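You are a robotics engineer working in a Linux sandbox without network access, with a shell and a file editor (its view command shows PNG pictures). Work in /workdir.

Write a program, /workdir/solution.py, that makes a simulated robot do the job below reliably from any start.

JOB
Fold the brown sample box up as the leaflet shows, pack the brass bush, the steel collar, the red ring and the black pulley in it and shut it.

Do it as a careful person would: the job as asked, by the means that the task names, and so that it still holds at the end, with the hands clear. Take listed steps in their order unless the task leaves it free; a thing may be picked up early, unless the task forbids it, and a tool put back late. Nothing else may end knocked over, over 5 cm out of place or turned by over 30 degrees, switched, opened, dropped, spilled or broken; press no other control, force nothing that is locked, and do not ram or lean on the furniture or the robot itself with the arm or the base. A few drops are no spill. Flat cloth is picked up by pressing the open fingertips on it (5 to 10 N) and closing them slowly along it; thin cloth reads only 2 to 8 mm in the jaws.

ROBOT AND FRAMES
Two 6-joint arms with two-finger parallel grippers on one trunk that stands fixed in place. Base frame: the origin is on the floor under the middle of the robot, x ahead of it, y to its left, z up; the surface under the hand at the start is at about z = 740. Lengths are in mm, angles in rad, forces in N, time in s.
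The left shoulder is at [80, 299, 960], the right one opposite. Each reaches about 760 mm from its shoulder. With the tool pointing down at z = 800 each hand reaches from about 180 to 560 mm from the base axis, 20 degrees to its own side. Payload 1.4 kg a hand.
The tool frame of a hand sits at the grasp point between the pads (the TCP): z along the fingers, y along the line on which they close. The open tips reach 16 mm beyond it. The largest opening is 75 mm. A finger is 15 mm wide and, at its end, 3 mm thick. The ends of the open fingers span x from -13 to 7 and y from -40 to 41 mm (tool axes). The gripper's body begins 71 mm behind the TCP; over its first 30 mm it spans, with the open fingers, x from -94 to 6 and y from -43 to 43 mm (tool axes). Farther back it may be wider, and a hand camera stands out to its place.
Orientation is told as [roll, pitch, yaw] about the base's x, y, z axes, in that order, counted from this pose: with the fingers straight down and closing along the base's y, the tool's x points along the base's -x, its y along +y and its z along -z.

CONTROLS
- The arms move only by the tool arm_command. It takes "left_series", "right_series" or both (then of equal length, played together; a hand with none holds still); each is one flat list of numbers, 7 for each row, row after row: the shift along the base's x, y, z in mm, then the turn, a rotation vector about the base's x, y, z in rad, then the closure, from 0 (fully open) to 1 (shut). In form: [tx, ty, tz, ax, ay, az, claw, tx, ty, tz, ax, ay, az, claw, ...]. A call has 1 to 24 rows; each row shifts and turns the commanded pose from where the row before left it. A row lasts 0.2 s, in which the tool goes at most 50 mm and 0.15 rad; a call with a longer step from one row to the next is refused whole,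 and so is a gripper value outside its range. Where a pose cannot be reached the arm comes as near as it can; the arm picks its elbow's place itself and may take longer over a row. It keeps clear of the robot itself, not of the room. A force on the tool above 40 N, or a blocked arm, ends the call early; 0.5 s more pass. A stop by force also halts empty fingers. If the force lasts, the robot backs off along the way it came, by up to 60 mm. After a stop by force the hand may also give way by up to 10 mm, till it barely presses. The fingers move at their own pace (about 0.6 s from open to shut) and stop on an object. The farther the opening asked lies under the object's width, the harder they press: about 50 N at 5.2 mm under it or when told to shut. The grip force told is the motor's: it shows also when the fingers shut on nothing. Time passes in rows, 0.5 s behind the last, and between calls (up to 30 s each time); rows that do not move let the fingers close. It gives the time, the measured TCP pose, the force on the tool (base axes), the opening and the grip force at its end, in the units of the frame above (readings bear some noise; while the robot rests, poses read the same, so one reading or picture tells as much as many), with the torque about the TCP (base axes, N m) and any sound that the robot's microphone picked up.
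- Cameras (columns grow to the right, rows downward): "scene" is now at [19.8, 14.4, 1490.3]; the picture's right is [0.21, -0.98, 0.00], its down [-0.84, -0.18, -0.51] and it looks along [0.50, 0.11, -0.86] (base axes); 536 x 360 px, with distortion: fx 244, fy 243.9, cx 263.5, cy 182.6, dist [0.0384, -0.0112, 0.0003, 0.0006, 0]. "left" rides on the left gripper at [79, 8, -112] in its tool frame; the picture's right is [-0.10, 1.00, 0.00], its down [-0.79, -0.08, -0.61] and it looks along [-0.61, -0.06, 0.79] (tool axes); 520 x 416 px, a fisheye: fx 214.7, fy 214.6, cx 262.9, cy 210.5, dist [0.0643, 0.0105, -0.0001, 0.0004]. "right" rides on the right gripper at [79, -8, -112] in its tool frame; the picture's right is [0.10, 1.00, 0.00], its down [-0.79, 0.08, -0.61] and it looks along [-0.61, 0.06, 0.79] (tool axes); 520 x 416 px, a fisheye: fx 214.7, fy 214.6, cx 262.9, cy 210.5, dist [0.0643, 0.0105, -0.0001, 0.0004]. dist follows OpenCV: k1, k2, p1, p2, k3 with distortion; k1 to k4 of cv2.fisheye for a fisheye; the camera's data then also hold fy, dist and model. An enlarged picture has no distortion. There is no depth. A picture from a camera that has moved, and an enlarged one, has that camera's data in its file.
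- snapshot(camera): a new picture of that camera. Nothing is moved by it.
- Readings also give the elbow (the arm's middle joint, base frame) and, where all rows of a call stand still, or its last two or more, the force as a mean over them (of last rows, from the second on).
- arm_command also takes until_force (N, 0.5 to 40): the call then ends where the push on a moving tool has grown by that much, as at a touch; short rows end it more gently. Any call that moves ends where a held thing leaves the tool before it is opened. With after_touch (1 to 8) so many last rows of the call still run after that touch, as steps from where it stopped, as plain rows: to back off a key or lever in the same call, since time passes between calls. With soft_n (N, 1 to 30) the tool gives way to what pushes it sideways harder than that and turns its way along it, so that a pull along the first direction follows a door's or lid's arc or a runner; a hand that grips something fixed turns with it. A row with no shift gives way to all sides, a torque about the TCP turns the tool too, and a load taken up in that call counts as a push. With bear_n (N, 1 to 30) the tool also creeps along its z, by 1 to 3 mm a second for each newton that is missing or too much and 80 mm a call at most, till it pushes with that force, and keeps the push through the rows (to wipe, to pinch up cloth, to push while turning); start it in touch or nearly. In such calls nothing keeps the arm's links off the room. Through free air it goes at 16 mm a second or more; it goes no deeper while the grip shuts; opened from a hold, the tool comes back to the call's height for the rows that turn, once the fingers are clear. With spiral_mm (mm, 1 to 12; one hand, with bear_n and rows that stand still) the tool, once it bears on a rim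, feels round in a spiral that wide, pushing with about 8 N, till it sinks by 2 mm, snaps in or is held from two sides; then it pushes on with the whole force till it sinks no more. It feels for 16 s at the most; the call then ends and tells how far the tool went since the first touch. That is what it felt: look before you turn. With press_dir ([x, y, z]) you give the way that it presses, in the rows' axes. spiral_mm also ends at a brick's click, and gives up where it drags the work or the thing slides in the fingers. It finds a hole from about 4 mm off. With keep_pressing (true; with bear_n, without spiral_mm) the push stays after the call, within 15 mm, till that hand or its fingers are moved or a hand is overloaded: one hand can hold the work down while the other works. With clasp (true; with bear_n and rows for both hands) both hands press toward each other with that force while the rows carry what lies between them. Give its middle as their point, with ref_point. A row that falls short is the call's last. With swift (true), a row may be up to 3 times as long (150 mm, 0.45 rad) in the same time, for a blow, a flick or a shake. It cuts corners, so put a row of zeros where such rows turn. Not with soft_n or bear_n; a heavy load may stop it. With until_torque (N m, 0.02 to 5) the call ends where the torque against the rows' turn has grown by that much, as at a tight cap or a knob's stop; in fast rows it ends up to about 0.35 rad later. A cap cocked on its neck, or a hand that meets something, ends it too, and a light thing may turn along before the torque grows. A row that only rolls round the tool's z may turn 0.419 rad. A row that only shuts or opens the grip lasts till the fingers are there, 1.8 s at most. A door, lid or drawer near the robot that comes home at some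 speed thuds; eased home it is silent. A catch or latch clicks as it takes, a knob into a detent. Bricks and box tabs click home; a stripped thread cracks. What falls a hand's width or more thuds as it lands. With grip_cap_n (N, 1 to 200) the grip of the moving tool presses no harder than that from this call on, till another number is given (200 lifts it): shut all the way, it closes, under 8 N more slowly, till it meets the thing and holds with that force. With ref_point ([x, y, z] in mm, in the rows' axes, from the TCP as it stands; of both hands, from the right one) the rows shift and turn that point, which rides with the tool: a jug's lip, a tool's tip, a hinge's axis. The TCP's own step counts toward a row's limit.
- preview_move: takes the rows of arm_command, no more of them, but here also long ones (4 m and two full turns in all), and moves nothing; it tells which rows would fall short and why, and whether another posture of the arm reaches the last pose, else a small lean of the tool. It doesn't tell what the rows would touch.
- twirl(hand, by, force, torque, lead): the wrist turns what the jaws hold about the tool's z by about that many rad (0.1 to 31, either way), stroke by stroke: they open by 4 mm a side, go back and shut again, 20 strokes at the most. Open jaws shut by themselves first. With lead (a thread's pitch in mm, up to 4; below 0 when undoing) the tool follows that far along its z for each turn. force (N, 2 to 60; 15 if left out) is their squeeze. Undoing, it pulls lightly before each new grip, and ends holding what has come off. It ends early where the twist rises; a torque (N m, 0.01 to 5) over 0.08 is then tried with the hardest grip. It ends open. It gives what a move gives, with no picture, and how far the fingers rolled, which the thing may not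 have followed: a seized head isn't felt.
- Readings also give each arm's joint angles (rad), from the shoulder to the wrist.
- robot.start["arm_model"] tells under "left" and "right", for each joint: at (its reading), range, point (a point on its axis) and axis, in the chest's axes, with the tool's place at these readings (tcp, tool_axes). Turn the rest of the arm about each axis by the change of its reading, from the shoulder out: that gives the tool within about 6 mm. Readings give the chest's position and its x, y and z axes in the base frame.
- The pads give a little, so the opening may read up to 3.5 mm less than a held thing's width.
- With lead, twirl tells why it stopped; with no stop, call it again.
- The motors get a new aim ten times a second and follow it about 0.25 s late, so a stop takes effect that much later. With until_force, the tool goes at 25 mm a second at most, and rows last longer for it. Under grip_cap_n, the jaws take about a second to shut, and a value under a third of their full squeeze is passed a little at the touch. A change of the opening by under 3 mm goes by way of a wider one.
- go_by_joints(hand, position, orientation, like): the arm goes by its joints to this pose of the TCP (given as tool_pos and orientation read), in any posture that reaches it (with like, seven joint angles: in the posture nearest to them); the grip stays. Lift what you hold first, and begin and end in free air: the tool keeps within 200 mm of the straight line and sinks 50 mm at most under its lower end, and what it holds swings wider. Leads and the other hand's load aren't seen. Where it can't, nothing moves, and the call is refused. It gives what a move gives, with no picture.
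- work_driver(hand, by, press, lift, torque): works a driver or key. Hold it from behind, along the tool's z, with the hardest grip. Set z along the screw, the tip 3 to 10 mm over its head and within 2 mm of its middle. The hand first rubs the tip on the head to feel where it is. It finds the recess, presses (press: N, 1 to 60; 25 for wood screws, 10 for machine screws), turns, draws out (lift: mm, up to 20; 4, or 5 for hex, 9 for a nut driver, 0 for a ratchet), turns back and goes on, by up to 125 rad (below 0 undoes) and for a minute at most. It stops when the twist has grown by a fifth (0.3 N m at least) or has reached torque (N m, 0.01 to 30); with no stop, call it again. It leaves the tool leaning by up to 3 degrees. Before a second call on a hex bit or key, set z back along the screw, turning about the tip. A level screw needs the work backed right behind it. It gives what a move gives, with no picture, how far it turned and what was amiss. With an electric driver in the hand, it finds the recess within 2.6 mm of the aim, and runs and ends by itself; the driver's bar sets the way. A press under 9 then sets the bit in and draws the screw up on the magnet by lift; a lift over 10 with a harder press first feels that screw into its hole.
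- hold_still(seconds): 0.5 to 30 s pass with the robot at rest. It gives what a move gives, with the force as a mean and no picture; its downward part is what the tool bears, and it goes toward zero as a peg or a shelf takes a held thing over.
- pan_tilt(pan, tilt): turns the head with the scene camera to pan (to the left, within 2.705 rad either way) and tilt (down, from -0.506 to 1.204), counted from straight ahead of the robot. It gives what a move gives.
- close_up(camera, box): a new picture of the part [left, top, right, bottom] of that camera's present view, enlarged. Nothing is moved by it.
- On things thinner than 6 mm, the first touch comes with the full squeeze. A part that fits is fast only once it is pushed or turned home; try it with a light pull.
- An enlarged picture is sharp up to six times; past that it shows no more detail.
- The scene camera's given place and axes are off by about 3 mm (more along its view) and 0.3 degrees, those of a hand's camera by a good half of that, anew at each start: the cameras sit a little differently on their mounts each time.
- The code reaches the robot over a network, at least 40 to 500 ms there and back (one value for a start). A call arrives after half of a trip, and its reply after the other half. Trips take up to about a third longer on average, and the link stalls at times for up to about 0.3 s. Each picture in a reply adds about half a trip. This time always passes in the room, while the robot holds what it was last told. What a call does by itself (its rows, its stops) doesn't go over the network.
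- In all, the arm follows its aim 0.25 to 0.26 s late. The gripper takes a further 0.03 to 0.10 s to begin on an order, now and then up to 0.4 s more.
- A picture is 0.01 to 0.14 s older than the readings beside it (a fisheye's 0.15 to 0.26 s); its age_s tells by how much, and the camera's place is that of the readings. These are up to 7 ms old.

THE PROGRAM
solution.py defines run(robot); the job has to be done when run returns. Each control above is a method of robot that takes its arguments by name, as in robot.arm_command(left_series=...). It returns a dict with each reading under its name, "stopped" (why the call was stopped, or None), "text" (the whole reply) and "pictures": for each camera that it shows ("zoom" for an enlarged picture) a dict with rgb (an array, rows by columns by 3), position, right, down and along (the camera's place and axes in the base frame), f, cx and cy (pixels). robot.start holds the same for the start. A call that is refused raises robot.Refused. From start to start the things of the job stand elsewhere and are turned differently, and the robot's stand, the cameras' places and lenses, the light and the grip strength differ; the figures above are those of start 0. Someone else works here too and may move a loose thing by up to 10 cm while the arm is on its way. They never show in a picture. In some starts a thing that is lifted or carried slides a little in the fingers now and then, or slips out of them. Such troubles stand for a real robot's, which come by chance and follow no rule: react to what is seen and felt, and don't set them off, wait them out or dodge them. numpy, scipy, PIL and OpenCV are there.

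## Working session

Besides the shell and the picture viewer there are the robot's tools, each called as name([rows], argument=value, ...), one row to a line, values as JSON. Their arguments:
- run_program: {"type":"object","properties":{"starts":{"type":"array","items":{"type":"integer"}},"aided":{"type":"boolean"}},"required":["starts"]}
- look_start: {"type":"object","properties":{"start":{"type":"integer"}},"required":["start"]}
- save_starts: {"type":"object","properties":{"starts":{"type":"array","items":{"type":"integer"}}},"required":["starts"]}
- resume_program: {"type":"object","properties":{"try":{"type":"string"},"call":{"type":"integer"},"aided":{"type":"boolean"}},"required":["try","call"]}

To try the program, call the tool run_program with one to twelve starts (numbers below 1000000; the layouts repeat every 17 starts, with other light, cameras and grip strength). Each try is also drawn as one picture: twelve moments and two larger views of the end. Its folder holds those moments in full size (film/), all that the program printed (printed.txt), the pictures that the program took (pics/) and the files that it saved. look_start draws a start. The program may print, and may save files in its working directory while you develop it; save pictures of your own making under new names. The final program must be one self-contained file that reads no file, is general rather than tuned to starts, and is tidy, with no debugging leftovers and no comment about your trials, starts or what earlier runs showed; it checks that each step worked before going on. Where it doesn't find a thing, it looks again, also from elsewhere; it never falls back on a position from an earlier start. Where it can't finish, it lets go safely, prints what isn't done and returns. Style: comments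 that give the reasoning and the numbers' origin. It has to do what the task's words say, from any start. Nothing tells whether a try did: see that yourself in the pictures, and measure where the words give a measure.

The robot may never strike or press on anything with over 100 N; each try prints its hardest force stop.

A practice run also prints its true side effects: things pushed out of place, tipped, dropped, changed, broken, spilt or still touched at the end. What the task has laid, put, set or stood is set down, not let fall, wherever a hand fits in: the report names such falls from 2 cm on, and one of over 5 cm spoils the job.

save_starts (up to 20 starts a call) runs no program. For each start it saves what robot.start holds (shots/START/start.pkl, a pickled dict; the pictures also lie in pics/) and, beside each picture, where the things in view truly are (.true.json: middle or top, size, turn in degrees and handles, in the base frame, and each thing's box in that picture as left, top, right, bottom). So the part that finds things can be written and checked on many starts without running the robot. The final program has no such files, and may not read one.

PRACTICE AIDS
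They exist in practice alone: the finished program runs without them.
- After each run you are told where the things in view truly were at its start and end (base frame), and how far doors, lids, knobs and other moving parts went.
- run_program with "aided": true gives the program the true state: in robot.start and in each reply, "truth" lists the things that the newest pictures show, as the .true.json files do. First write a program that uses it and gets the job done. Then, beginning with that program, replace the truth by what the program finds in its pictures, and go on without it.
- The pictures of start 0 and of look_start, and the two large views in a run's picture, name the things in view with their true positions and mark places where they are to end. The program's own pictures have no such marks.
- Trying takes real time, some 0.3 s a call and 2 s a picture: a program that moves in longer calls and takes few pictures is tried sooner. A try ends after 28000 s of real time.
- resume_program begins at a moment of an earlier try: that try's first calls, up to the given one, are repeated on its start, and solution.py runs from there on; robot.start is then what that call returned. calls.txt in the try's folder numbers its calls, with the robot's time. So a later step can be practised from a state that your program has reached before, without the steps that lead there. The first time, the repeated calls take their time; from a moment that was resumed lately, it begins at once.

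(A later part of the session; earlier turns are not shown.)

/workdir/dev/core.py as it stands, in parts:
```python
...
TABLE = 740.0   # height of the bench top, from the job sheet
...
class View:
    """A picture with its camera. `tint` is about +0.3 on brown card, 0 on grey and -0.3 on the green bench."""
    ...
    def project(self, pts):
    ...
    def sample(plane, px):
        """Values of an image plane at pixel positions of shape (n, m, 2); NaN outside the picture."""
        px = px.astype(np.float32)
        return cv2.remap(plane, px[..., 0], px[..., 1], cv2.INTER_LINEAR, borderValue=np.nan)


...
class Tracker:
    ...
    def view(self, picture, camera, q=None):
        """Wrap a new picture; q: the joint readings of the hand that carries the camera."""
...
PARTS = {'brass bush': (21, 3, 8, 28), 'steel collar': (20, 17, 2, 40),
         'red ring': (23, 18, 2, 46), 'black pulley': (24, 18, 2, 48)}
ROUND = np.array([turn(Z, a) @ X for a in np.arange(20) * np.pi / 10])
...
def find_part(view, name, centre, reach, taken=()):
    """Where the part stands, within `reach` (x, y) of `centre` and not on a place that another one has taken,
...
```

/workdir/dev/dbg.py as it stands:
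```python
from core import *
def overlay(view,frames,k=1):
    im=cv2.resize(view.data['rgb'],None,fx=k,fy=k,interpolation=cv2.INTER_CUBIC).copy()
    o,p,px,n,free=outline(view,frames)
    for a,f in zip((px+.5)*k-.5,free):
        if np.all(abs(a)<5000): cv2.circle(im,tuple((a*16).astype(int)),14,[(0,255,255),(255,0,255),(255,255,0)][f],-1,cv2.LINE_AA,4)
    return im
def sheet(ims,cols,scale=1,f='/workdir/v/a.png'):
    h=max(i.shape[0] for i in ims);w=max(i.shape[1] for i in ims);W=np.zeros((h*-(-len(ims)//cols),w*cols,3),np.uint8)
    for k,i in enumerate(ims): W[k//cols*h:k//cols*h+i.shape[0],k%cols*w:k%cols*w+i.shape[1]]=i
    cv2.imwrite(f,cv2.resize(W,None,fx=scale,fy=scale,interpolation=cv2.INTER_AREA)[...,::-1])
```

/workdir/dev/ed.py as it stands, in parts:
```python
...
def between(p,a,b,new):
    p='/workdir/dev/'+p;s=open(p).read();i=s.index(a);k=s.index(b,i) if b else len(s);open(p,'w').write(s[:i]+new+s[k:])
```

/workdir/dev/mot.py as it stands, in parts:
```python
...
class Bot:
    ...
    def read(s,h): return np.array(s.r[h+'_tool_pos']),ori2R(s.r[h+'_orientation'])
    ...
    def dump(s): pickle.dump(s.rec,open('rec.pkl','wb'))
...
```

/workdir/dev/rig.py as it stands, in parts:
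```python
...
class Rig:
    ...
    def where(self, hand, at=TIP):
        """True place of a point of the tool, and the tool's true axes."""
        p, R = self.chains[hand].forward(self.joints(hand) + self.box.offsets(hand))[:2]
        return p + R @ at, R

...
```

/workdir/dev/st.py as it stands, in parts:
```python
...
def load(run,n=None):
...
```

```bash
cd /workdir; cat dev/shut.py; cat dev/head.txt dev/tail.txt dev/build.py dev/lab.py
```

```text
from parts import *

# ---------------------------------------------------------------- shutting


class Job(Packer):
    def hold_front(self):
        """The lead hand takes the box by its double wall."""
        rig, hand = self.rig, self.lead
        c = Crease(rig, 'front', -X)
        rig.travel(hand, c.point(-3, 80), c.tool(0), opening=30, clear=90)
        rig.look(hand)
        c = Crease(rig, 'front', -X)
        rig.settle(hand, c.point(-3, 62), c.tool(0), tries=1)
        rig.move({hand: [rig.aim(hand, c.point(-3, 32), c.tool(0))]}, step=12)
        rig.grip(hand, 0)
        rig.report(hand, 'front', 'pinched')
        if not 5 < rig.width(hand) < 12:
            raise Trouble('the front wall is not between the fingers')
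        rig.push(hand, [rig.aim(hand, c.point(-3, 32), c.tool(0), force=-5 * Z)], step=8)

    def in_lid(self, lid, u, s, depth):
        """A point that turns with the lid: u toward the robot, s from its crease, and so deep under it."""
        R, t = self.box.frames(back=90, lid=lid)['lid']
        return R @ [int(self.near + '1') * u, 125 + s, depth] + t

    def astride(self, lid, roll, opening, force=2, twist=0):
        """Aim for the rear hand with one fingertip on the lid. Rolled, it has the other down beside the near wing.
        Twisted by 90 degrees, it has its camera toward the robot."""
        across, along, inward = self.box.frames(back=90, lid=max(lid, 38))['lid'][0].T
        near = int(self.near + '1') * across
        z = np.cos(rad(roll)) * inward - np.sin(rad(roll)) * near
        R = np.c_[-along, np.cross(z, -along), z]
        side = np.sign(R[:, 1] @ near)
        return self.rig.aim(self.rear, self.in_lid(lid, 29, 112, -2), R @ turn(Z, rad(twist * side)),
                            np.array([0, -side * opening / 2, 16]), force * unit(inward - Z), opening=opening)

    def lid_reached(self, opening):
        """The lid's angle as the rear hand's fingertip on it tells."""
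        R, t = self.box.frames(back=90, lid=0)['lid']
        tips = [(self.rig.where(self.rear, np.array([0, s * opening / 2, 16]))[0] - t) @ R for s in (-1, 1)]
        tip = min(tips, key=lambda tip: abs(tip[0]))
        return deg(np.arctan2(tip[2] + 2, tip[1] - 125))

    def lid_over(self):
        rig, lead, rear = self.rig, self.lead, self.rear
        c = Crease(rig, 'back', -X)
        rig.travel(rear, c.point(120, 215), c.tool(-25), opening=0, clear=215)
        self.believe(back=(self.box.angles['back'] - 3, 6))
        rig.look(rear)
        self.hold_front()
        c, back, lid = Crease(rig, 'back', -X, 29), self.box.angles['back'], self.box.angles['lid']
        rig.move({rear: [rig.aim(rear, c.point(*(polar(215, back + lid) + [15, 25])), c.tool(-45)),
                         rig.aim(rear, *self.on_lid(c, back, lid, 175, 12)[:2]),
                         rig.aim(rear, *self.on_lid(c, back, lid, off=6))]}, step=25)
        rig.move({rear: [rig.aim(rear, *self.on_lid(c, b, lid + 9, r, force=2))
                         for b, r in np.linspace((back, 124), (90, 112), 5)]}, step=15)
        rig.report(rear, 'lid', 'upright')
        rig.move({rear: [self.astride(lid, 0, 0, twist=twist) for lid, twist in np.linspace((14, 80), (24, 0), 5)]}, step=12)
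        rig.report(rear, 'lid', 'twisted')
        rig.move({rear: [self.astride(25, *way) for way in ((0, 25), (0, 50), (0, 75), (10, 75), (20, 75))]}, step=8)
        self.believe(back=(90, 1), lid=(25, 4), **{'back ear' + k: (90, 1) for k in '+-'})
        rig.report(rear, 'lid', 'open')
        self.box.follow(rig.picture(rear))
        rig.move({rear: [self.astride(26, *way) for way in ((22, 69), (23, 62), (24, 55))]}, step=8)
        rig.report(rear, 'lid', 'astride')
        f = Crease(rig, 'front', -X)
        way = [(1.5, 32, 0, 9), (1.5, 34, -8, 20), (1.5, 38, -28, 26), (1.5, 40, -50, 26)]
        rig.push(lead, [rig.aim(lead, f.point(*p[:2]), f.tool(p[2]), f.tip(p[3] / 2), -f.out, opening=p[3]) for p in way],
                 step=8, spin=0.1)
        rig.move({rear: [self.astride(32, 24, 55)]}, step=8)
        rig.report(rear, 'lid', 'stop')

    def tuck_wings(self):
        rig, lead, rear = self.rig, self.lead, self.rear
        f = Crease(rig, 'front', -X)
        R, edge = f.tool(-50), np.array([6, 0, 14.])
        rig.move({lead: [rig.aim(lead, f.point(25, 62), R, opening=26), rig.aim(lead, f.point(35, 105), R, opening=0)]}, step=15)
        self.believe(lid=(36, 4), **{'wing' + self.near: (108, 10)})
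        rig.move({lead: [rig.aim(lead, self.in_lid(36, -115, s, depth), R, edge) for s, depth in ((140, 90), (110, 35), (110, 35))]})
        rig.learn_lag(lead)
        rig.look(lead)
        lid = self.box.angles['lid']
        rig.settle(lead, self.in_lid(lid, -108, 88, 22), R, edge, tries=1)
        rig.settle(lead, self.in_lid(lid, -85, 88, 22), R, edge, within=3)
        rig.report(rear, 'lid', 'far wing')
        rig.move({lead: [rig.aim(lead, self.in_lid(a, -85, 88, 22), R, edge) for a in (46, 58)],
                  rear: [self.astride(a, 24, 55) for a in (46, 58)]}, step=6)
        rig.report(rear, 'lid', 'wings in %.0f' % self.lid_reached(55))
        # A wing that stands on its side wall stops the lid at about 42 degrees.
        if self.lid_reached(55) < 50:
            self.believe(lid=(28, 10), back=(60, 20), **{'wing' + k: (80, 4) for k in '+-'})
            raise Trouble('the wings do not go in')
        rig.move({lead: [rig.aim(lead, self.in_lid(58, -112, s, depth), R, edge) for s, depth in ((88, 22), (180, 15))]
                  + [rig.aim(lead, f.point(25, 100), R)] * 3,
                  rear: [self.astride(58, *way) for way in ((21, 67), (15, 75))]}, step=20)
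        self.believe(lid=(57, 5), **{'wing' + k: (89, 2) for k in '+-'})
        rig.learn_lag(lead)
        rig.look(lead)

    def tuck_flap(self):
        rig, lead, rear = self.rig, self.lead, self.rear
        R, lid = Crease(rig, 'front', -X).tool(-55), self.box.angles['lid']
        ahead = lid - 58

        def on_flap(lid, flap, r, force=0):
            A, t = self.box.frames(back=90, lid=lid, flap=flap)['flap']
            return A @ [-8 * int(self.near + '1'), 268 + r, -3] + t, R, TIP, force * A[:, 2]

        rig.settle(lead, *on_flap(lid, 62, 28)[:2], tries=1)
        rig.move({lead: [rig.aim(lead, *on_flap(lid, flap, 27, force)) for flap, force in ((85, 1), (108, 3))]}, step=5)
        rig.report(lead, 'lid', 'pushed %s' % ((rig.where(lead)[0] - on_flap(lid, 108, 27)[0]) @ turn(Z, self.box.pose[2])))
        for a, flap, r in ((68, 108, 26), (73, 106, 24), (79, 101, 20)):
            rig.move({lead: [rig.aim(lead, *on_flap(a, flap, r, 3))], rear: [self.astride(a - ahead, 15, 75, 3)]}, step=4)
            rig.report(lead, 'lid', 'down %s' % ((rig.where(lead)[0] - on_flap(a, flap, r)[0]) @ turn(Z, self.box.pose[2])))
        rig.move({lead: [rig.aim(lead, on_flap(79, 101, 20)[0] - k * R[:, 2], R) for k in (10, 70, 70, 70)]}, step=15)
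        self.believe(lid=(79, 4), flap=(92, 5))
        rig.look(lead)
        rig.move({rear: [self.astride(a, 15, 75, force) for a, force in ((84, 3), (90, 4), (90, 9))]}, step=5)
        rig.wait(2)
        rig.report(rear, 'lid', 'pressed %.0f' % self.lid_reached(75))
        pressed = self.lid_reached(75)
        self.let_go(rear)
        self.believe(lid=(90, 5) if pressed > 83 else (68, 12), flap=(89, 2) if pressed > 83 else (82, 6))
        rig.look(lead)
        if min(pressed, self.box.angles['lid'] + 3) < 83:
            raise Trouble('the flap does not go in')
        self.park(*HANDS)

    def regain_lid(self):
        """Put the hands back to where tuck_wings leaves them, at a lid whose wings are in already."""
        rig, f = self.rig, Crease(self.rig, 'front', -X)
        rig.travel(self.lead, f.point(25, 100), f.tool(-50), opening=0, clear=120)
        self.believe(lid=(self.box.angles['lid'], 10))
        rig.look(self.lead)
        lid = self.box.angles['lid']
        p, R, _ = self.astride(lid, 15, 75, 0)
        rig.travel(self.rear, p - 35 * R[:, 2], R, 0 * Z, 75, clear=190)
        rig.move({self.rear: [self.astride(lid, 15, 75)]}, step=6)

    def bring(self, crease=None):
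        """Have the box at the station, where the hands reach all of its creases. One that is to be pressed on
        has to lie over the bench, and so far out that the gripper clears the trunk."""
        pressed = crease is not None and crease[-1] == self.near and self.bend(crease) < 38
        self.station[0] = max(self.edge + (115 if crease else 88), 388)
        for _ in range(4):
            gap = self.gap()
            astray = np.hypot(*gap[:2]) > self.slack or abs(gap[2]) > self.slack / 240 or (
                pressed and Crease(self.rig, crease, Y).origin[0] < max(self.edge + 13, 286))
            self.slack = 24
            if astray and self.held_down:
                self.let_go(self.rear)
            if not self.cleared or np.hypot(*gap[:2]) > 50:
                self.clear_bench()
                self.cleared = True
            if not astray:
                return
            self.drag()
            self.park(self.rear)
            self.rig.look('scene')
        raise Trouble('the box does not come to where the hands can work on it')

    def stand_up(self, hand, name, along=0):
        for _ in range(8):
            if self.bend(name) > 72:
                return
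            self.bring(name)
            (self.roll if self.bend(name) < 38 else self.overfold)(hand, name, along)
        raise Trouble(f'the {name} does not stay up')

    def sides(self):
        for k in (self.near, self.far):
            self.stand_up(self.lead, 'side' + k, 25)

    def ears(self):
        for name in (ear + k for ear in ('back ear', 'front ear') for k in (self.far, self.near)):
            for _ in range(3):
                if self.box.angles[name] > 70:
                    break
                self.bring()
                self.hold_down()
                self.fold_ear(self.lead, name)
            else:
                raise Trouble(f'the {name} does not stay in')

    def front(self):
        self.hold_down()
        if self.box.angles['front'] < 15:
            self.raise_front()
        self.roll_in()
        self.let_go(self.rear)
        self.park(*HANDS)

    def wings(self):
        for name, along in (('wing' + self.near, 0), ('wing' + self.far, 0), ('flap', 30)):
            self.stand_up(self.rear, name, along)

    def back(self):
        if self.box.angles['back'] + self.box.angles['lid'] < 8:
            self.lift_lid()
        else:
            self.hold_ears()
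        self.raise_back()
        self.centre_box()

    def fill(self):
        self.pack()
        self.park(self.rear)
        view = self.peer_in()
        missing = [name for name in PARTS if not self.spot_part(view, name, self.places[name], (25, 25))]
        self.park(self.lead)
        if missing:
            self.survey(missing)
            if not all(map(self.packed, PARTS)):
                raise Trouble('not in the box: ' + ', '.join(missing))

    def shut(self):
        if self.box.angles['lid'] < 48:
            self.lid_over()
            self.tuck_wings()
        else:
            self.regain_lid()
        self.tuck_flap()

    def back_off(self):
        """After a mishap: let go of everything, draw the hands straight back, and see how things stand."""
        rig = self.rig
        self.held_down, self.slack = False, 10
        with suppress(Trouble):
            self.recover()
        for hand in HANDS:
            point, R = rig.where(hand)
            if point[2] < TABLE + 160:
                with suppress(Trouble):
                    rig.push(hand, [rig.aim(hand, point, R)], step=10)
                with suppress(Trouble):
                    rig.push(hand, [(*rig.sent[hand], min(75, rig.width(hand) + 20))], grip_cap_n=200)
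                    p, R = rig.sent[hand]
                    rig.push(hand, [(p - 55 * R[:, 2], R, None)], step=12)
        for hand in HANDS:
            with suppress(Trouble):
                self.park(hand)
        self.box.loosen(15, 0.08)
        for camera in ('scene', *HANDS):
            self.box.follow(rig.picture(camera))

    def do(self, first=0):
        if not first:
            self.find_box()
            self.cleared, self.slack = False, 24
        for step in (self.sides, self.ears, self.front, self.wings, self.back, self.fill, self.shut)[first:]:
            for attempt in range(3):
                self.rig.say('== ' + step.__name__)
                try:
                    step()
                    break
                except Trouble as trouble:
                    self.rig.say('TROUBLE ' + where_from(trouble))
                    if attempt == 2:
                        raise
                    self.back_off()


def where_from(t):
    import traceback
    return str(t) + ' @ ' + ' '.join(f'{f.name}:{f.lineno}' for f in traceback.extract_tb(t.__traceback__)[1:])
"""Folds the brown sample box, packs the four turned parts into it and shuts it."""
import re
import time
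from contextlib import suppress

import cv2
import numpy as np
from scipy.spatial import cKDTree
from scipy.spatial.transform import Rotation
def run(robot):
    job = Job(Rig(robot))
    try:
        job.do()
    except Trouble as trouble:
        job.back_off()
        print('Not finished:', trouble)
"""dev modules -> one file without the dev calls"""
import re,sys
parts=[]
for f in ('core','rig','steps','parts','shut'):
    s=open(f'/workdir/dev/{f}.py').read()
    s=s.split('\n\ndef where_from')[0]
    s=re.sub(r'^(from|import) .*\n','',s,flags=re.M)
    s=re.sub(r'^ *(self\.)?rig\.(report|snap|note_part|say)\(.*\n','',s,flags=re.M)
    parts.append(s.strip('\n'))
head=open('/workdir/dev/head.txt').read();tail=open('/workdir/dev/tail.txt').read()
open(sys.argv[1],'w').write(head+'\n'+'\n\n\n'.join(parts)+'\n\n\n'+tail)
"""Development wrapper: log, truth, overlays, resume."""
import pickle, glob, os, time, traceback
import rig as _rig
from rig import *
from dbg import overlay
np.set_printoptions(precision=1,suppress=True,linewidth=200)
LOG=open('log.txt','w')
def log(*a): print(*a,file=LOG,flush=True)
SHORT={'right side':'side+','left side':'side-','right front ear':'front ear+','left front ear':'front ear-','right back ear':'back ear+','left back ear':'back ear-','front wall':'front','wall top':'top','inner wall':'inner','back wall':'back','lid':'lid','lid flap':'flap','right lid wing':'wing+','left lid wing':'wing-'}
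AB={n:''.join(w[0] for w in n.split())+(n[-1] if n[-1] in '+-' else n[1]) for n in HINGES}
START=int(os.getcwd().split('start')[-1]) if 'start' in os.getcwd() else -1
CUR=[None];_follow=Tracker.follow
def follow(box,view):
    r=_follow(box,view);s=CUR[0]
    if s: cv2.imwrite(f'ov{s.n:03d}.png',overlay(view,box.frames())[...,::-1]);log('  look',view.camera,'%.2f %d d%d'%box.share,s.state())
    return r
Tracker.follow=follow
class Lab(Rig):
    def __init__(s,robot):
        s.clicks=0;s.truth={};s.n=0;s.rec=[];s.np=0;s.resumed=False
        if robot.start['t']>0.5:
            r=robot.start;best=(1e9,)
            for f in sorted(glob.glob(f'/workdir/runs/*start{START}/state.pkl'))[-40:]:
                fh=open(f,'rb')
                while True:
                    try: key,blob=pickle.load(fh)
                    except Exception: break
                    d=abs(r['t']-key[0])*.05+sum(np.linalg.norm(np.array(r[h+'_tool_pos'])-k) for h,k in zip(HANDS,key[1:]))
                    if d<=best[0]+1e-9: best=(d,blob,f)
            s.__dict__.update(pickle.loads(best[1]));s.robot=robot;s.reply={**s.reply,**r};s.resumed=True;s.box.__dict__.setdefault('casts',{c:np.array([v,0]) for c,v in s.box.__dict__.get('grey',{}).items()});log('resumed',round(best[0],2),best[2],'call',s.n)
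        else: Rig.__init__(s,robot)
        s.note(robot.start)
    def note(s,r):
        for t in r.get('truth',[]): s.truth[t['name']]=t
        now={t['name']:t for t in r.get('truth',[])}
        if now: s.fresh=set(now)
        if 'brown sample box lid' in now and 'brown sample box' in now and 'brown sample box back wall' not in now:
            d=np.array(now['brown sample box lid']['pivot'])-now['brown sample box']['centre'];n='brown sample box back wall'
            s.truth[n]={'now':deg(np.arctan2(d[2]-125*np.sin(rad(now['brown sample box']['tilt'])),np.hypot(*d[:2])-76.5))};s.fresh.add(n)
    def save(s):
        s.job={k:v for k,v in s.jobref.__dict__.items() if k not in('rig','box')};d={k:v for k,v in s.__dict__.items() if k not in('robot','reply','jobref')};d['reply']={k:v for k,v in s.reply.items() if k not in('pictures','truth','text')}
        with open('state.pkl','ab') as f: pickle.dump(((s.reply['t'],*[np.array(s.reply[h+'_tool_pos']) for h in HANDS]),pickle.dumps(d)),f)
    def call(s,name,**k):
        s.save()
        r=Rig.call(s,name,**k);s.n+=1;s.note(r)
        if name in('arm_command','hold_still'):
            extra=[l for l in r['text'].split('\n') if l and not l.startswith(('t:','left_','right_','chest','head','left joints','right joints','stops so far'))]
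            if extra: log('   >',s.n,' | '.join(extra)[:220])
        return r
    def ta(s): return {SHORT[n[17:]]:t['now'] for n,t in s.truth.items() if 'now' in t and n[17:] in SHORT}
    def tpose(s):
        b=s.truth['brown sample box'];return np.array([*b['centre'][:2],rad(b['yaw'])])
    def state(s):
        p=s.box.pose;ta=s.ta();A=s.box.angles;o=f"#{s.n} t{s.reply['t']:.0f} box {p[0]:.0f},{p[1]:.0f},{deg(p[2])%360:.0f}"
        if 'brown sample box' in s.truth:
            b=s.truth['brown sample box'];o+=f" (true {b['centre'][0]:.0f},{b['centre'][1]:.0f},{b['yaw']%360:.0f} z{b['centre'][2]-740:.0f} tilt{b['tilt']})"
        return o+' '+' '.join(f"{AB[n]}={A[n]:.0f}"+(f"({ta[n]:.0f})" if n in ta else '') for n in HINGES if abs(A[n])>2 or abs(ta.get(n,0))>2)
    def picture(s,camera):
        view=Rig.picture(s,camera)
        pickle.dump((view.data,camera,view.q,s.box.x,s.box.P,s.box.casts,{**s.ta(),**{n:s.truth[n] for n in PARTS if n in s.fresh}}),open(f'view{s.n:03d}.pkl','wb'))
        cv2.imwrite(f'ov{s.n:03d}.png',view.data['rgb'][...,::-1]);CUR[0]=s;return view
    def report(s,h,name,tag):
        r=s.reply;ta={SHORT[n[17:]]:t['now'] for n,t in s.truth.items() if 'now' in t and n[17:] in SHORT and n in s.fresh};log('   ',s.n,tag,name,'w%.1f g%.0f'%(s.width(h),r[h+'_grip_force']),'F',np.array(r[h+'_force']),'M',np.array(r[h+'_moment'])*10,' '.join(f'{AB[n]}={a:.1f}' for n,a in ta.items() if abs(a)>2 and name in PANELS and (n==name or n in ancestry(name) or name in ancestry(n) or name=='front' and n[:4] in('side','fron') or name=="lid" and n[:4]!="fron" and n not in("top","inner"))))
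    def say(s,t): log('  !!',s.n,t)
    def note_part(s,name,p,cam):
        t=s.truth.get(name)
        log('   ',s.n,'part',name,cam,p if p is None else p-TABLE*Z,'err',None if p is None or t is None else (p-t['centre'])[:2],'true z',t and (t['centre'][2]-740,t['tilt']))
    def snap(s,camera,box=None):
        picture=(s.call('snapshot',camera=camera)['pictures'][camera] if box is None else s.call('close_up',camera=camera,box=box)['pictures']['zoom'])
        cv2.imwrite(f'ov{s.n:03d}.png',picture['rgb'][...,::-1])
def guarded(f):
    def run(robot):
        from shut import Job
        g=Lab(robot);job=Job(g)
        if g.resumed: job.__dict__.update(g.job);job.rig=g;job.box=g.box
        g.jobref=job
        try: f(g,job)
        except Exception: log(''.join(l+'\n' for l in traceback.format_exc().split('\n')[-14:] if '^^' not in l and '~~' not in l))
        g.save();log('END',g.state())
    return run
```

```bash
cd /workdir; sed -n 294,314p dev/steps.py; cat dev/lg.sh dev/fl.sh dev/m.py dev/st.py dev/t20.py dev/t21.py; ls runs | tail -30
```

```text
        c = Crease(rig, 'front', **how)

        def at(front, top, inner, force=0, heading=0, r=r):
            place = polar(48.5, front) + polar(6, front + top) + polar(r, front + top + inner)
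            return rig.aim(hand, c.point(*place), c.tool(front + top + inner - 90), c.tip(0),
                           c.way(*polar(force, heading)), -55 * (force > 0) * c.axis)

        rig.move({hand: [at(f, 14, 31 - f / 8, 5, f + 90) for f in np.linspace(8, 66, 6)]}, step=15)
        rig.report(hand, 'front', 'up r%.0f' % r)
        rig.wait(2)
        rig.move({hand: [at(f, 6, 22) for f in (50, 36)]}, step=12)
        self.fold_top(how)

    def fold_top(self, how):
        """Of the two creases beside the narrow top strip, the one that yields first takes all of a fold. So the
        fingers slide down over the strip, which leaves only the outer one free, and bend that."""
        rig, hand, c = self.rig, self.lead, Crease(self.rig, 'front', **how)

        def pose(front, heading, r=0):
            return c.point(*(polar(48.5, front) + polar(r, heading))), c.tool(heading - 90), c.tip(0)

#!/bin/bash
# lg.sh run [grep-pattern] [width]
for d in /workdir/runs/$1*; do echo "#### $d"; grep -E "${2:-.}" $d/log.txt | sed 's/  look //; s/ z[0-2] tilt0//' | cut -c1-${3:-200}; done
#!/bin/bash
for d in /workdir/runs/$1*; do echo "## $d"; sed 's/  look //; s/ z[0-2] tilt0//; s/M \[[^]]*\]//; s/ be[+-]=[0-9.()]*//g; s/ front w/ w/' $d/log.txt | grep -E "${2:-.}" | cut -c1-${3:-170}; done
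# montage: m.py cols scale files...
import sys
from PIL import Image, ImageDraw
cols=int(sys.argv[1]);sc=float(sys.argv[2]);fs=sys.argv[3:]
ims=[Image.open(f).convert('RGB') for f in fs]
ims=[i.resize((int(i.size[0]*sc),int(i.size[1]*sc)),Image.LANCZOS) for i in ims]
w=max(i.size[0] for i in ims);h=max(i.size[1] for i in ims)
W=Image.new('RGB',(w*cols,h*((len(ims)+cols-1)//cols)))
for k,i in enumerate(ims):
    ImageDraw.Draw(i).text((3,3),fs[k].split('/')[-1][:-4],fill=(255,255,0));W.paste(i,((k%cols)*w,(k//cols)*h))
W.save('/workdir/v/a.png')
"""load a logged state as an offline rig"""
import sys,pickle,numpy as np
sys.path.insert(0,'/workdir/dev')
from shut import *
np.set_printoptions(precision=1,suppress=True,linewidth=200)
def load(run,n=None):
    f=open(f'/workdir/runs/{run}/state.pkl','rb');d=None
    while True:
        try: key,blob=pickle.load(f)
        except Exception: break
        d=pickle.loads(blob)
        if n is not None and d['n']>=n: break
    g=Rig.__new__(Rig);g.__dict__.update(d);j=Job(g);j.__dict__.update(d['job']);j.rig=g;j.box=g.box
    return g,j
from pv import *
import sys,os
if not os.path.exists('/tmp/pv2.pkl'):
    V=[v for s in range(34) for v in start_views(s)]
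    for d in sorted(glob.glob('/workdir/runs/080_start*')):
        s=int(d.split('start')[1]);g=Rig(R0(pickle.load(open(f'/workdir/shots/{s}/start.pkl','rb'))))
        for f in sorted(glob.glob(d+'/view00[2-8].pkl')):
            data,c,q,x,P,casts,ta=pickle.load(open(f,'rb'));g.box.x,g.box.P,g.box.casts=x,P,casts
            T={**true(s),**{n:np.array(ta[n]['centre']) for n in PARTS if n in ta}}
            V.append((f'r{s}#{f[-7:-4]}{c}',g.box.view(data,c,q),T))
    pickle.dump(V,open('/tmp/pv2.pkl','wb'))
V=pickle.load(open('/tmp/pv2.pkl','rb'))
k=int(sys.argv[1]);R=[]
for tag,v,T in V[k::2]:
    c=np.array([460,{'t':290 if 'left' in tag else -290,'e':0}[tag[-1]],740.])
    for n in PARTS:
        p,sc=find_part(v,n,c,(270,600 if 'scene' in tag else 340))
        d=(p-T[n])[:2] if n in T else np.ones(2)*99
        R.append((tag,n,sc,np.hypot(*d),p))
pickle.dump(R,open(f'/tmp/r{k}.pkl','wb'))
import pickle,numpy as np
R=pickle.load(open('/tmp/r0.pkl','rb'))+pickle.load(open('/tmp/r1.pkl','rb'))
for n in sorted({r[1] for r in R}):
    T=np.array([r[2] for r in R if r[1]==n and r[3]<45]);F=sorted([(round(float(r[2]),2),r[0],r[4][:2].round().tolist()) for r in R if r[1]==n and r[3]>=45],reverse=True)
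    print(n,'true',len(T),'>0.8',(T>0.8).sum(),'>0.9',(T>0.9).sum(),'false',F[:4])
print([(r[0],round(float(r[2]),2),round(float(r[3]))) for r in R if r[0].startswith('r31') and 'collar' in r[1]])
080_start24
080_start25
080_start28
080_start29
080_start31
080_start32
081_start28
082_start28
083_start100
083_start101
083_start102
083_start103
083_start104
083_start105
083_start106
083_start107
084_start101
085_start108
085_start109
085_start110
085_start111
085_start112
085_start113
085_start114
085_start115
085_start116
085_start117
085_start118
085_start122
086_start116
```

```bash
cd /workdir; python3 dev/m.py 3 1.2 runs/085_start114/ov609.png runs/085_start114/ov620.png runs/085_start115/ov558.png runs/085_start115/ov569.png runs/085_start111/ov576.png runs/085_start118/ov009.png
```

```text
(no output)
```

View /workdir/v/a.png

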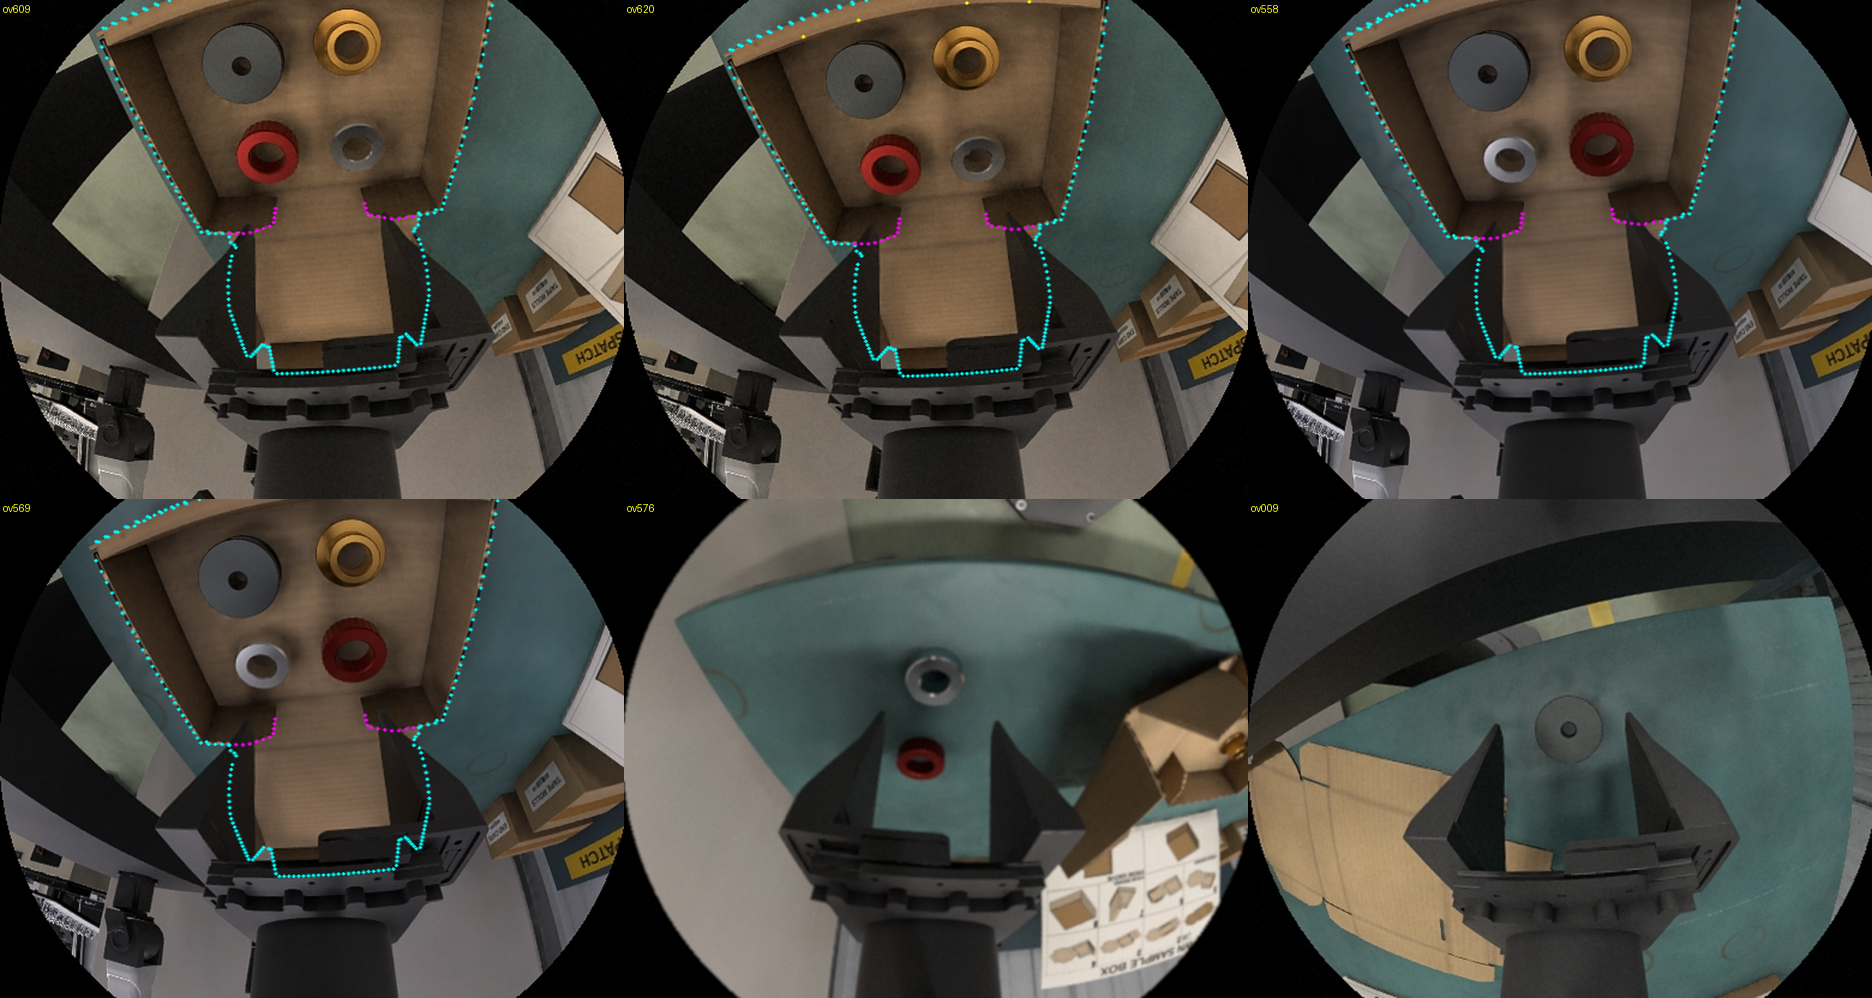

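```bash
cd /workdir/dev; cat pv.py; cat ed.py; ls ../runs/085_start114 | grep -c view; python3 - <<'E'
import pickle
d=pickle.load(open('/workdir/runs/085_start114/view609.pkl','rb'))
print(d[-1]);print({k:v for k,v in d[0].items() if k!='rgb'})
E
ls ../shots; du -sh ../runs; df -h /workdir | tail -1
```

```text
"""all saved views with corrected cameras and the true part places"""
import pickle,glob,json
from steps import *
np.set_printoptions(precision=2,suppress=True,linewidth=200)
NAMES=('brass bush','black pulley','steel collar','red ring')
def true(s):
    T={}
    for f in glob.glob(f'/workdir/shots/{s}/pics/*.true.json'):
        J=json.load(open(f))
        for t in (J if isinstance(J,list) else J['things']):
            if t['name'] in NAMES: T[t['name']]=np.array(t['centre'])
    return T
class R0:
    def __init__(s,st): s.start=st
def start_views(s):
    g=Rig(R0(pickle.load(open(f'/workdir/shots/{s}/start.pkl','rb'))));j=Folder(g);j.find_box();out=[]
    for c in ('scene','left','right'):
        v=g.box.view(g.reply['pictures'][c],c,g.joints(c) if c in HANDS else None);out.append((f's{s}{c}',v,true(s)))
    return out
def run_views(run):
    s=int(run.split('start')[1]);g=Rig(R0(pickle.load(open(f'/workdir/shots/{s}/start.pkl','rb'))));out=[]
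    for f in sorted(glob.glob(f'/workdir/runs/{run}/view*.pkl')):
        data,c,q,x,P,grey,ta=pickle.load(open(f,'rb'));g.box.x,g.box.P,g.box.casts=x,P,grey
        T=true(s);n=int(f[-7:-4])
        if run=='073_start15' and n>4: T['brass bush']=np.array([659,524,750.])
        out.append((f'{run}#{n}{c}',g.box.view(data,c,q),T))
    return out
if __name__=='__main__':
    V=[v for s in range(34) for v in start_views(s)]+[v for s in (3,6,10,15) for v in run_views(f'073_start{s}')]+run_views('078_start5')
    pickle.dump(V,open('/tmp/pv.pkl','wb'))
def sub(p,a,b,n=1):
    p='/workdir/dev/'+p;s=open(p).read();assert s.count(a)==n,(p,a,s.count(a));open(p,'w').write(s.replace(a,b))
def between(p,a,b,new):
    p='/workdir/dev/'+p;s=open(p).read();i=s.index(a);k=s.index(b,i) if b else len(s);open(p,'w').write(s[:i]+new+s[k:])
102
{'wing+': 78.4, 'side+': 88.7, 'front ear+': 89.6, 'back ear+': 81.1, 'flap': 78.9, 'lid': -1.7, 'back': 25.2, 'front': 89.5, 'top': 80.4, 'inner': 98.6, 'wing-': 79.7, 'front ear-': 89.6, 'back ear-': 81.2, 'side-': 88.7, 'brass bush': {'name': 'brass bush', 'centre': [428.0, 38.0, 753.0], 'size': [42.0, 42.0, 20.0], 'yaw': 7.0, 'tilt': 0, 'foot_top_z': [743.0, 763.0]}, 'steel collar': {'name': 'steel collar', 'centre': [432.0, -32.0, 751.0], 'size': [40.0, 40.0, 17.0], 'yaw': -96.0, 'tilt': 0, 'foot_top_z': [743.0, 760.0]}, 'red ring': {'name': 'red ring', 'centre': [367.0, -31.0, 752.0], 'size': [46.0, 46.0, 18.0], 'yaw': -17.0, 'tilt': 0, 'foot_top_z': [743.0, 761.0]}, 'black pulley': {'name': 'black pulley', 'centre': [365.0, 35.0, 752.0], 'size': [48.0, 48.0, 18.0], 'yaw': -138.0, 'tilt': 0, 'foot_top_z': [743.0, 761.0]}}
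{'position': array([399.7,  56.9, 923.1]), 'right': array([ 0.9943, -0.0845,  0.0638]), 'down': array([-0.1003, -0.557 ,  0.8244]), 'along': array([-0.0341, -0.8262, -0.5624]), 'f': 214.7, 'cx': 262.9, 'cy': 210.5, 'fy': 214.6, 'dist': array([ 0.0643,  0.0105, -0.0001,  0.0004]), 'model': 'fisheye', 'age_s': 0.197}
0
1
10
11
12
13
14
15
16
17
18
19
2
20
21
22
23
24
25
26
27
28
29
3
30
31
32
33
4
5
6
7
8
9
5.3G	../runs
/dev/vda        252G  8.8G   73G  11% /
```

```bash
cd /workdir/dev; cat > t40.py <<'E'
"""dataset of views with parts in them"""
import pickle,glob,sys
from shut import *
from st import load
D=[]
for d in sorted(glob.glob('/workdir/runs/08[035]_start*')):
    run=d.split('/')[-1]
    try: g,j=load(run,1)
    except Exception as e: print(run,e);continue
    L=open(d+'/log.txt').read()
    used={int(m) for m in re.findall(r'^ +(\d+) part ',L,re.M)}|{int(m) for m in re.findall(r'!! (\d+) (?:brass|steel|red|black)',L)}
    for f in sorted(glob.glob(d+'/view*.pkl')):
        n=int(f[-7:-4])
        if n not in used: continue
        data,c,q,x,P,casts,ta=pickle.load(open(f,'rb'));g.box.x,g.box.P,g.box.casts=x,P,casts
        T={k:(np.array([*ta[k]['centre'][:2],ta[k]['foot_top_z'][0]]),ta[k]['tilt']) for k in PARTS if k in ta}
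        v=g.box.view(data,c,q)
        D.append((run,n,c,data,q,x,casts,T,v.eye,v.R))
pickle.dump(D,open('/tmp/D.pkl','wb'));print(len(D))
E
python3 t40.py
cat > t41.py <<'E'
import pickle
from core import *
np.set_printoptions(precision=2,suppress=True,linewidth=200)
D=pickle.load(open('/tmp/D.pkl','rb'))
def mk(d):
    v=View(d[3],d[6].get(d[2]));v.eye,v.R,v.camera=d[8],d[9],d[2];return v
rows=[]
for d in D:
    v=mk(d)
    for n in ('steel collar','black pulley'):
        if n not in d[7]: continue
        p,tilt=d[7][n];dist=np.linalg.norm(p-v.eye);r,h=PARTS[n][:2];pix=dist/v.data['f']
        if dist>330: continue
        places=p+np.mgrid[-16:17:2,-16:17:2,:1].reshape(3,-1).T
        far=((places-v.eye)@ROUND.T>0)[...,None]
        def S(px): return np.nan_to_num([v.sample(pl,px) for pl in (v.tint,v.yellow,v.shade)])
        I=S(v.project(places[:,None]+(r-1.5-pix)*ROUND+h*Z));O=S(v.project(places[:,None]+(r+1.5+pix)*ROUND+far*19*Z))
        g=(O[0]>0.17) if p[2]>741 else (O[0]<-0.16)
        sc=(g*(abs(I[0])<.2)*abs(I[0]-O[0])).mean(1);k=sc.argmax();pl=places[k:k+1]
        I=S(v.project(pl[:,None]+(r-5)*ROUND+h*Z))[:,0];O=S(v.project(pl[:,None]+(r+4+2.5*pix)*ROUND+far[k:k+1]*19*Z))[:,0];C=S(v.project(pl[:,None]+8*ROUND+h*Z))[:,0]
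        g=((O[0]>0.17) if p[2]>741 else (O[0]<-0.16)).mean()
        if g>0.7 and sc[k]>0.08: rows.append((n,p[2]>741,dist,*np.percentile(I[0],[10,50,90]),np.median(I[1]),*np.percentile(I[2]-O[2],[10,50,90]),np.median(O[0]),np.median(C[0]),np.median(C[2]-I[2]),g))
for n in ('steel collar','black pulley'):
    for b in (False,True):
        A=np.array([r[2:] for r in rows if r[0]==n and r[1]==b]);print(n,b,len(A),'dist tint10 50 90 yellow br10 50 90 ground holetint holeshade g')
        print(np.percentile(A,[0,5,25,50,75,95,100],axis=0))
E
python3 t41.py
```

```text
1296
steel collar False 172 dist tint10 50 90 yellow br10 50 90 ground holetint holeshade g
[[166.91  -0.31  -0.12  -0.04  -0.03  -0.43  -0.03   0.25  -0.29  -0.32  -1.65   0.75]
 [173.07  -0.13  -0.05  -0.04  -0.03  -0.33   0.1    0.49  -0.28  -0.25  -1.38   0.9 ]
 [185.    -0.05  -0.04  -0.02  -0.02  -0.16   0.29   0.59  -0.26  -0.19  -1.11   1.  ]
 [192.    -0.04  -0.03  -0.02  -0.01   0.2    0.44   0.71  -0.25  -0.15  -0.93   1.  ]
 [244.93  -0.04  -0.03   0.01  -0.     0.39   0.59   0.79  -0.24  -0.09  -0.82   1.  ]
 [300.45   0.02   0.03   0.05   0.03   0.48   0.69   0.95  -0.22  -0.03  -0.21   1.  ]
 [327.67   0.04   0.06   0.1    0.05   0.63   0.82   1.55  -0.19  -0.     0.3    1.  ]]
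steel collar True 40 dist tint10 50 90 yellow br10 50 90 ground holetint holeshade g
[[179.65  -0.07  -0.06  -0.05  -0.03  -1.07  -0.36   0.05   0.29   0.18  -1.3    0.8 ]
 [186.61  -0.06  -0.05  -0.02  -0.03  -0.94  -0.29   0.11   0.29   0.21  -1.22   0.8 ]
 [204.13  -0.04  -0.02  -0.    -0.02  -0.72  -0.06   0.35   0.3    0.24  -0.64   1.  ]
 [207.52  -0.03  -0.01   0.01  -0.01  -0.3    0.09   0.73   0.31   0.26  -0.45   1.  ]
 [212.16   0.     0.01   0.02   0.01   0.06   0.38   0.93   0.31   0.27  -0.35   1.  ]
 [253.18   0.02   0.05   0.11   0.04   0.38   0.83   1.12   0.32   0.29  -0.15   1.  ]
 [314.11   0.05   0.06   0.16   0.05   0.8    0.97   1.34   0.33   0.3   -0.08   1.  ]]
black pulley False 191 dist tint10 50 90 yellow br10 50 90 ground holetint holeshade g
[[130.55  -0.19  -0.08  -0.07  -0.    -1.74  -0.96  -0.88  -0.32  -0.08  -0.13   0.75]
 [180.21  -0.09  -0.07  -0.06   0.    -0.98  -0.87  -0.79  -0.31  -0.07  -0.1    0.9 ]
 [189.47  -0.08  -0.06  -0.04   0.01  -0.91  -0.83  -0.73  -0.3   -0.06  -0.03   0.95]
 [194.26  -0.07  -0.05  -0.03   0.02  -0.87  -0.79  -0.64  -0.28  -0.04  -0.02   1.  ]
 [280.93  -0.05  -0.04  -0.02   0.03  -0.84  -0.72  -0.52  -0.27  -0.03  -0.     1.  ]
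 [315.16  -0.04  -0.03  -0.01   0.04  -0.72  -0.58  -0.41  -0.25  -0.02   0.01   1.  ]
 [326.25  -0.03  -0.01   0.02   0.05  -0.59  -0.52   5.05  -0.24  -0.01   0.04   1.  ]]
black pulley True 59 dist tint10 50 90 yellow br10 50 90 ground holetint holeshade g
[[181.1   -0.06  -0.04  -0.04   0.01  -2.1   -1.46  -1.07   0.29  -0.04  -0.21   0.75]
 [183.28  -0.05  -0.04  -0.03   0.01  -1.39  -1.03  -0.79   0.29  -0.04  -0.07   0.8 ]
 [204.23  -0.04  -0.03  -0.02   0.02  -1.12  -0.89  -0.39   0.3   -0.03  -0.02   1.  ]
 [221.22  -0.04  -0.02  -0.     0.03  -0.94  -0.72  -0.06   0.31  -0.02  -0.01   1.  ]
 [243.85  -0.03  -0.01   0.03   0.04  -0.79  -0.51   0.07   0.31  -0.02   0.02   1.  ]
 [260.37  -0.01   0.08   0.21   0.09  -0.37   0.11   0.37   0.32   0.03   0.07   1.  ]
 [316.72  -0.     0.16   0.34   0.12  -0.31   0.17   0.9    0.33   0.17   0.12   1.  ]]
```

```bash
cd /workdir/dev; cp core.py core_085.bak; python3 - <<'E'
from ed import *
between('core.py',"    radius, height = PARTS[name][:2]\n    far =","def find_part",'''    radius, height = PARTS[name][:2]

    def colours(r, up):
        px = view.project(places[:, None] + r * ROUND + up * Z)
        return np.nan_to_num([view.sample(plane, px) for plane in (view.tint, view.yellow, view.shade)])

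    tint, yellow, shade = colours(radius - within, height)
    beyond = colours(radius + without, 19 * ((places - view.eye) @ ROUND.T > 0)[..., None])
    brighter = shade - beyond[2]
    card = (beyond[0] > 0.17) & (beyond[0] < 0.5)
    # A part on the bench may stand close beside the blank; between the two colours lies a blurred seam.
    ground = np.where(places[:, 2:] > TABLE + 1, card, np.maximum(beyond[0] < -0.16, 0.7 * card))
    if name == 'brass bush':
        colour = (yellow > 0.36) & (tint > 0.3)
    elif name == 'red ring':
        colour = (tint > 0.5) & (yellow < 0.3)
    else:
        # Steel and the pulley's glossy top both mirror the room. From afar the one is light and the other dark;
        # close up the surer sign is the collar's wide bore, where the pulley has a plain face.
        change = abs(colours(radius - 6, height) - colours(8.5, height))
        plain = ((change[0] < 0.08) & (change[2] < 0.17)).mean(1, keepdims=True)
        close = np.linalg.norm(places - view.eye, axis=1, keepdims=True) < 1.3 * view.data['f']
        grey, solid, bored = abs(tint) < 0.17, close & (plain > 0.7), close & (plain < 0.4)
        colour = (grey & (bored | ~solid & (brighter > -0.3)) if name == 'steel collar'
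                  else grey & solid | ~bored & (tint < 0.12) & (brighter < -0.25))
    step = np.linalg.norm([tint - beyond[0], yellow - beyond[1], 0.4 * brighter], axis=0)
    return (colour * ground * np.tanh(step / 0.12)).mean(1), (colour * ground * step).mean(1)


''')
E
cat > t42.py <<'E'
import pickle,sys,importlib.machinery
import numpy as np
C=importlib.machinery.SourceFileLoader('c',sys.argv[2]).load_module()
D=pickle.load(open('/tmp/D.pkl','rb'));k=int(sys.argv[1]);rng=np.random.default_rng(0);R=[]
for d in D[k::2]:
    if d[2]=='scene': continue
    v=C.View(d[3],d[6].get(d[2]));v.eye,v.R,v.camera=d[8],d[9],d[2]
    for m in ('steel collar','black pulley'):
        if m not in d[7]: continue
        p,tilt=d[7][m];dist=np.linalg.norm(p-v.eye)
        if dist>300 or p[2]>745: continue
        c=p+[*rng.uniform(-5,5,2),0]
        for n in ('steel collar','black pulley'):
            q,sc=C.find_part(v,n,c,(25,25))
            R.append((d[0],d[1],m,n,p[2]>741,dist,sc,np.hypot(*(q-p)[:2])))
pickle.dump(R,open(f'/tmp/q{k}.pkl','wb'))
E
cat > t43.py <<'E'
import pickle,numpy as np
np.set_printoptions(precision=2,suppress=True,linewidth=200)
R=pickle.load(open('/tmp/q0.pkl','rb'))+pickle.load(open('/tmp/q1.pkl','rb'))
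for m in ('steel collar','black pulley'):
  for b in (False,True):
    for n in ('steel collar','black pulley'):
        A=[r for r in R if r[2]==m and r[3]==n and r[4]==b and r[5]<235]
        s=np.array([r[6] for r in A]);print(m,'box' if b else 'bench','as',n,len(A),np.percentile(s,[0,5,10,25,50,90,100]),'err',np.percentile([r[7] for r in A],[50,90]))
        if m==n: print('    low',[(r[0][4:],r[1],round(r[6],2)) for r in sorted(A,key=lambda r:r[6])[:6]])
E
for f in core_085.bak core.py; do python3 t42.py 0 $f & python3 t42.py 1 $f; wait; python3 t43.py; echo; done
```

```text
steel collar bench as steel collar 138 [0.   0.69 0.78 0.89 0.96 0.99 1.  ] err [ 6.91 18.77]
    low [('start107', 58, np.float64(0.0)), ('start107', 56, np.float64(0.0)), ('start107', 72, np.float64(0.44)), ('start19', 157, np.float64(0.44)), ('start112', 40, np.float64(0.49)), ('start19', 155, np.float64(0.49))]
steel collar bench as black pulley 138 [0.   0.22 0.26 0.31 0.37 0.52 0.6 ] err [ 8.78 28.1 ]
steel collar box as steel collar 35 [0.84 0.85 0.9  0.99 1.   1.   1.  ] err [ 6.22 12.5 ]
    low [('start113', 515, np.float64(0.84)), ('start102', 522, np.float64(0.85)), ('start107', 574, np.float64(0.85)), ('start107', 585, np.float64(0.9)), ('start25', 969, np.float64(0.9)), ('start108', 587, np.float64(0.9))]
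steel collar box as black pulley 35 [0.05 0.1  0.1  0.2  0.4  0.53 0.65] err [11.53 17.15]
black pulley bench as steel collar 190 [0.   0.   0.   0.13 0.19 0.32 0.44] err [21.78 35.67]
black pulley bench as black pulley 190 [0.   0.   0.   0.55 0.99 1.   1.  ] err [11.21 34.91]
    low [('start24', 99, np.float64(0.0)), ('start24', 114, np.float64(0.0)), ('start29', 110, np.float64(0.0)), ('start100', 56, np.float64(0.0)), ('start100', 69, np.float64(0.0)), ('start107', 38, np.float64(0.0))]
black pulley box as steel collar 36 [0.25 0.54 0.6  0.73 0.9  1.   1.  ] err [ 7.71 13.58]
black pulley box as black pulley 36 [0.45 0.45 0.5  0.84 1.   1.   1.  ] err [ 7.34 12.4 ]
    low [('start114', 620, np.float64(0.45)), ('start115', 558, np.float64(0.45)), ('start115', 569, np.float64(0.45)), ('start114', 609, np.float64(0.5)), ('start29', 639, np.float64(0.5)), ('start114', 564, np.float64(0.7))]

steel collar bench as steel collar 138 [0.   0.72 0.79 0.92 0.97 0.99 1.  ] err [ 7.22 18.77]
    low [('start107', 58, np.float64(0.0)), ('start107', 56, np.float64(0.0)), ('start107', 72, np.float64(0.33)), ('start19', 157, np.float64(0.44)), ('start112', 40, np.float64(0.49)), ('start19', 155, np.float64(0.49))]
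steel collar bench as black pulley 138 [0.   0.22 0.24 0.28 0.31 0.41 0.54] err [25.24 34.14]
steel collar box as steel collar 35 [0.9  0.99 1.   1.   1.   1.   1.  ] err [ 6.22 12.73]
    low [('start25', 969, np.float64(0.9)), ('start104', 574, np.float64(0.99)), ('start106', 575, np.float64(1.0)), ('start110', 578, np.float64(1.0)), ('start114', 620, np.float64(1.0)), ('start114', 609, np.float64(1.0))]
steel collar box as black pulley 35 [0.1  0.1  0.14 0.15 0.15 0.2  0.29] err [24.43 30.8 ]
black pulley bench as steel collar 190 [0.   0.   0.   0.09 0.18 0.39 0.64] err [22.7  35.83]
black pulley bench as black pulley 190 [0.   0.   0.   0.56 0.99 1.   1.  ] err [11.23 34.81]
    low [('start24', 99, np.float64(0.0)), ('start24', 114, np.float64(0.0)), ('start29', 110, np.float64(0.0)), ('start100', 56, np.float64(0.0)), ('start100', 69, np.float64(0.0)), ('start107', 38, np.float64(0.0))]
black pulley box as steel collar 36 [0.1  0.15 0.25 0.3  0.42 0.7  0.75] err [ 9.32 19.75]
black pulley box as black pulley 36 [0.7  0.74 0.9  1.   1.   1.   1.  ] err [ 7.27 12.3 ]
    low [('start111', 587, np.float64(0.7)), ('start103', 572, np.float64(0.7)), ('start110', 578, np.float64(0.75)), ('start104', 574, np.float64(0.9)), ('start102', 542, np.float64(0.9)), ('start29', 639, np.float64(1.0))]
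```

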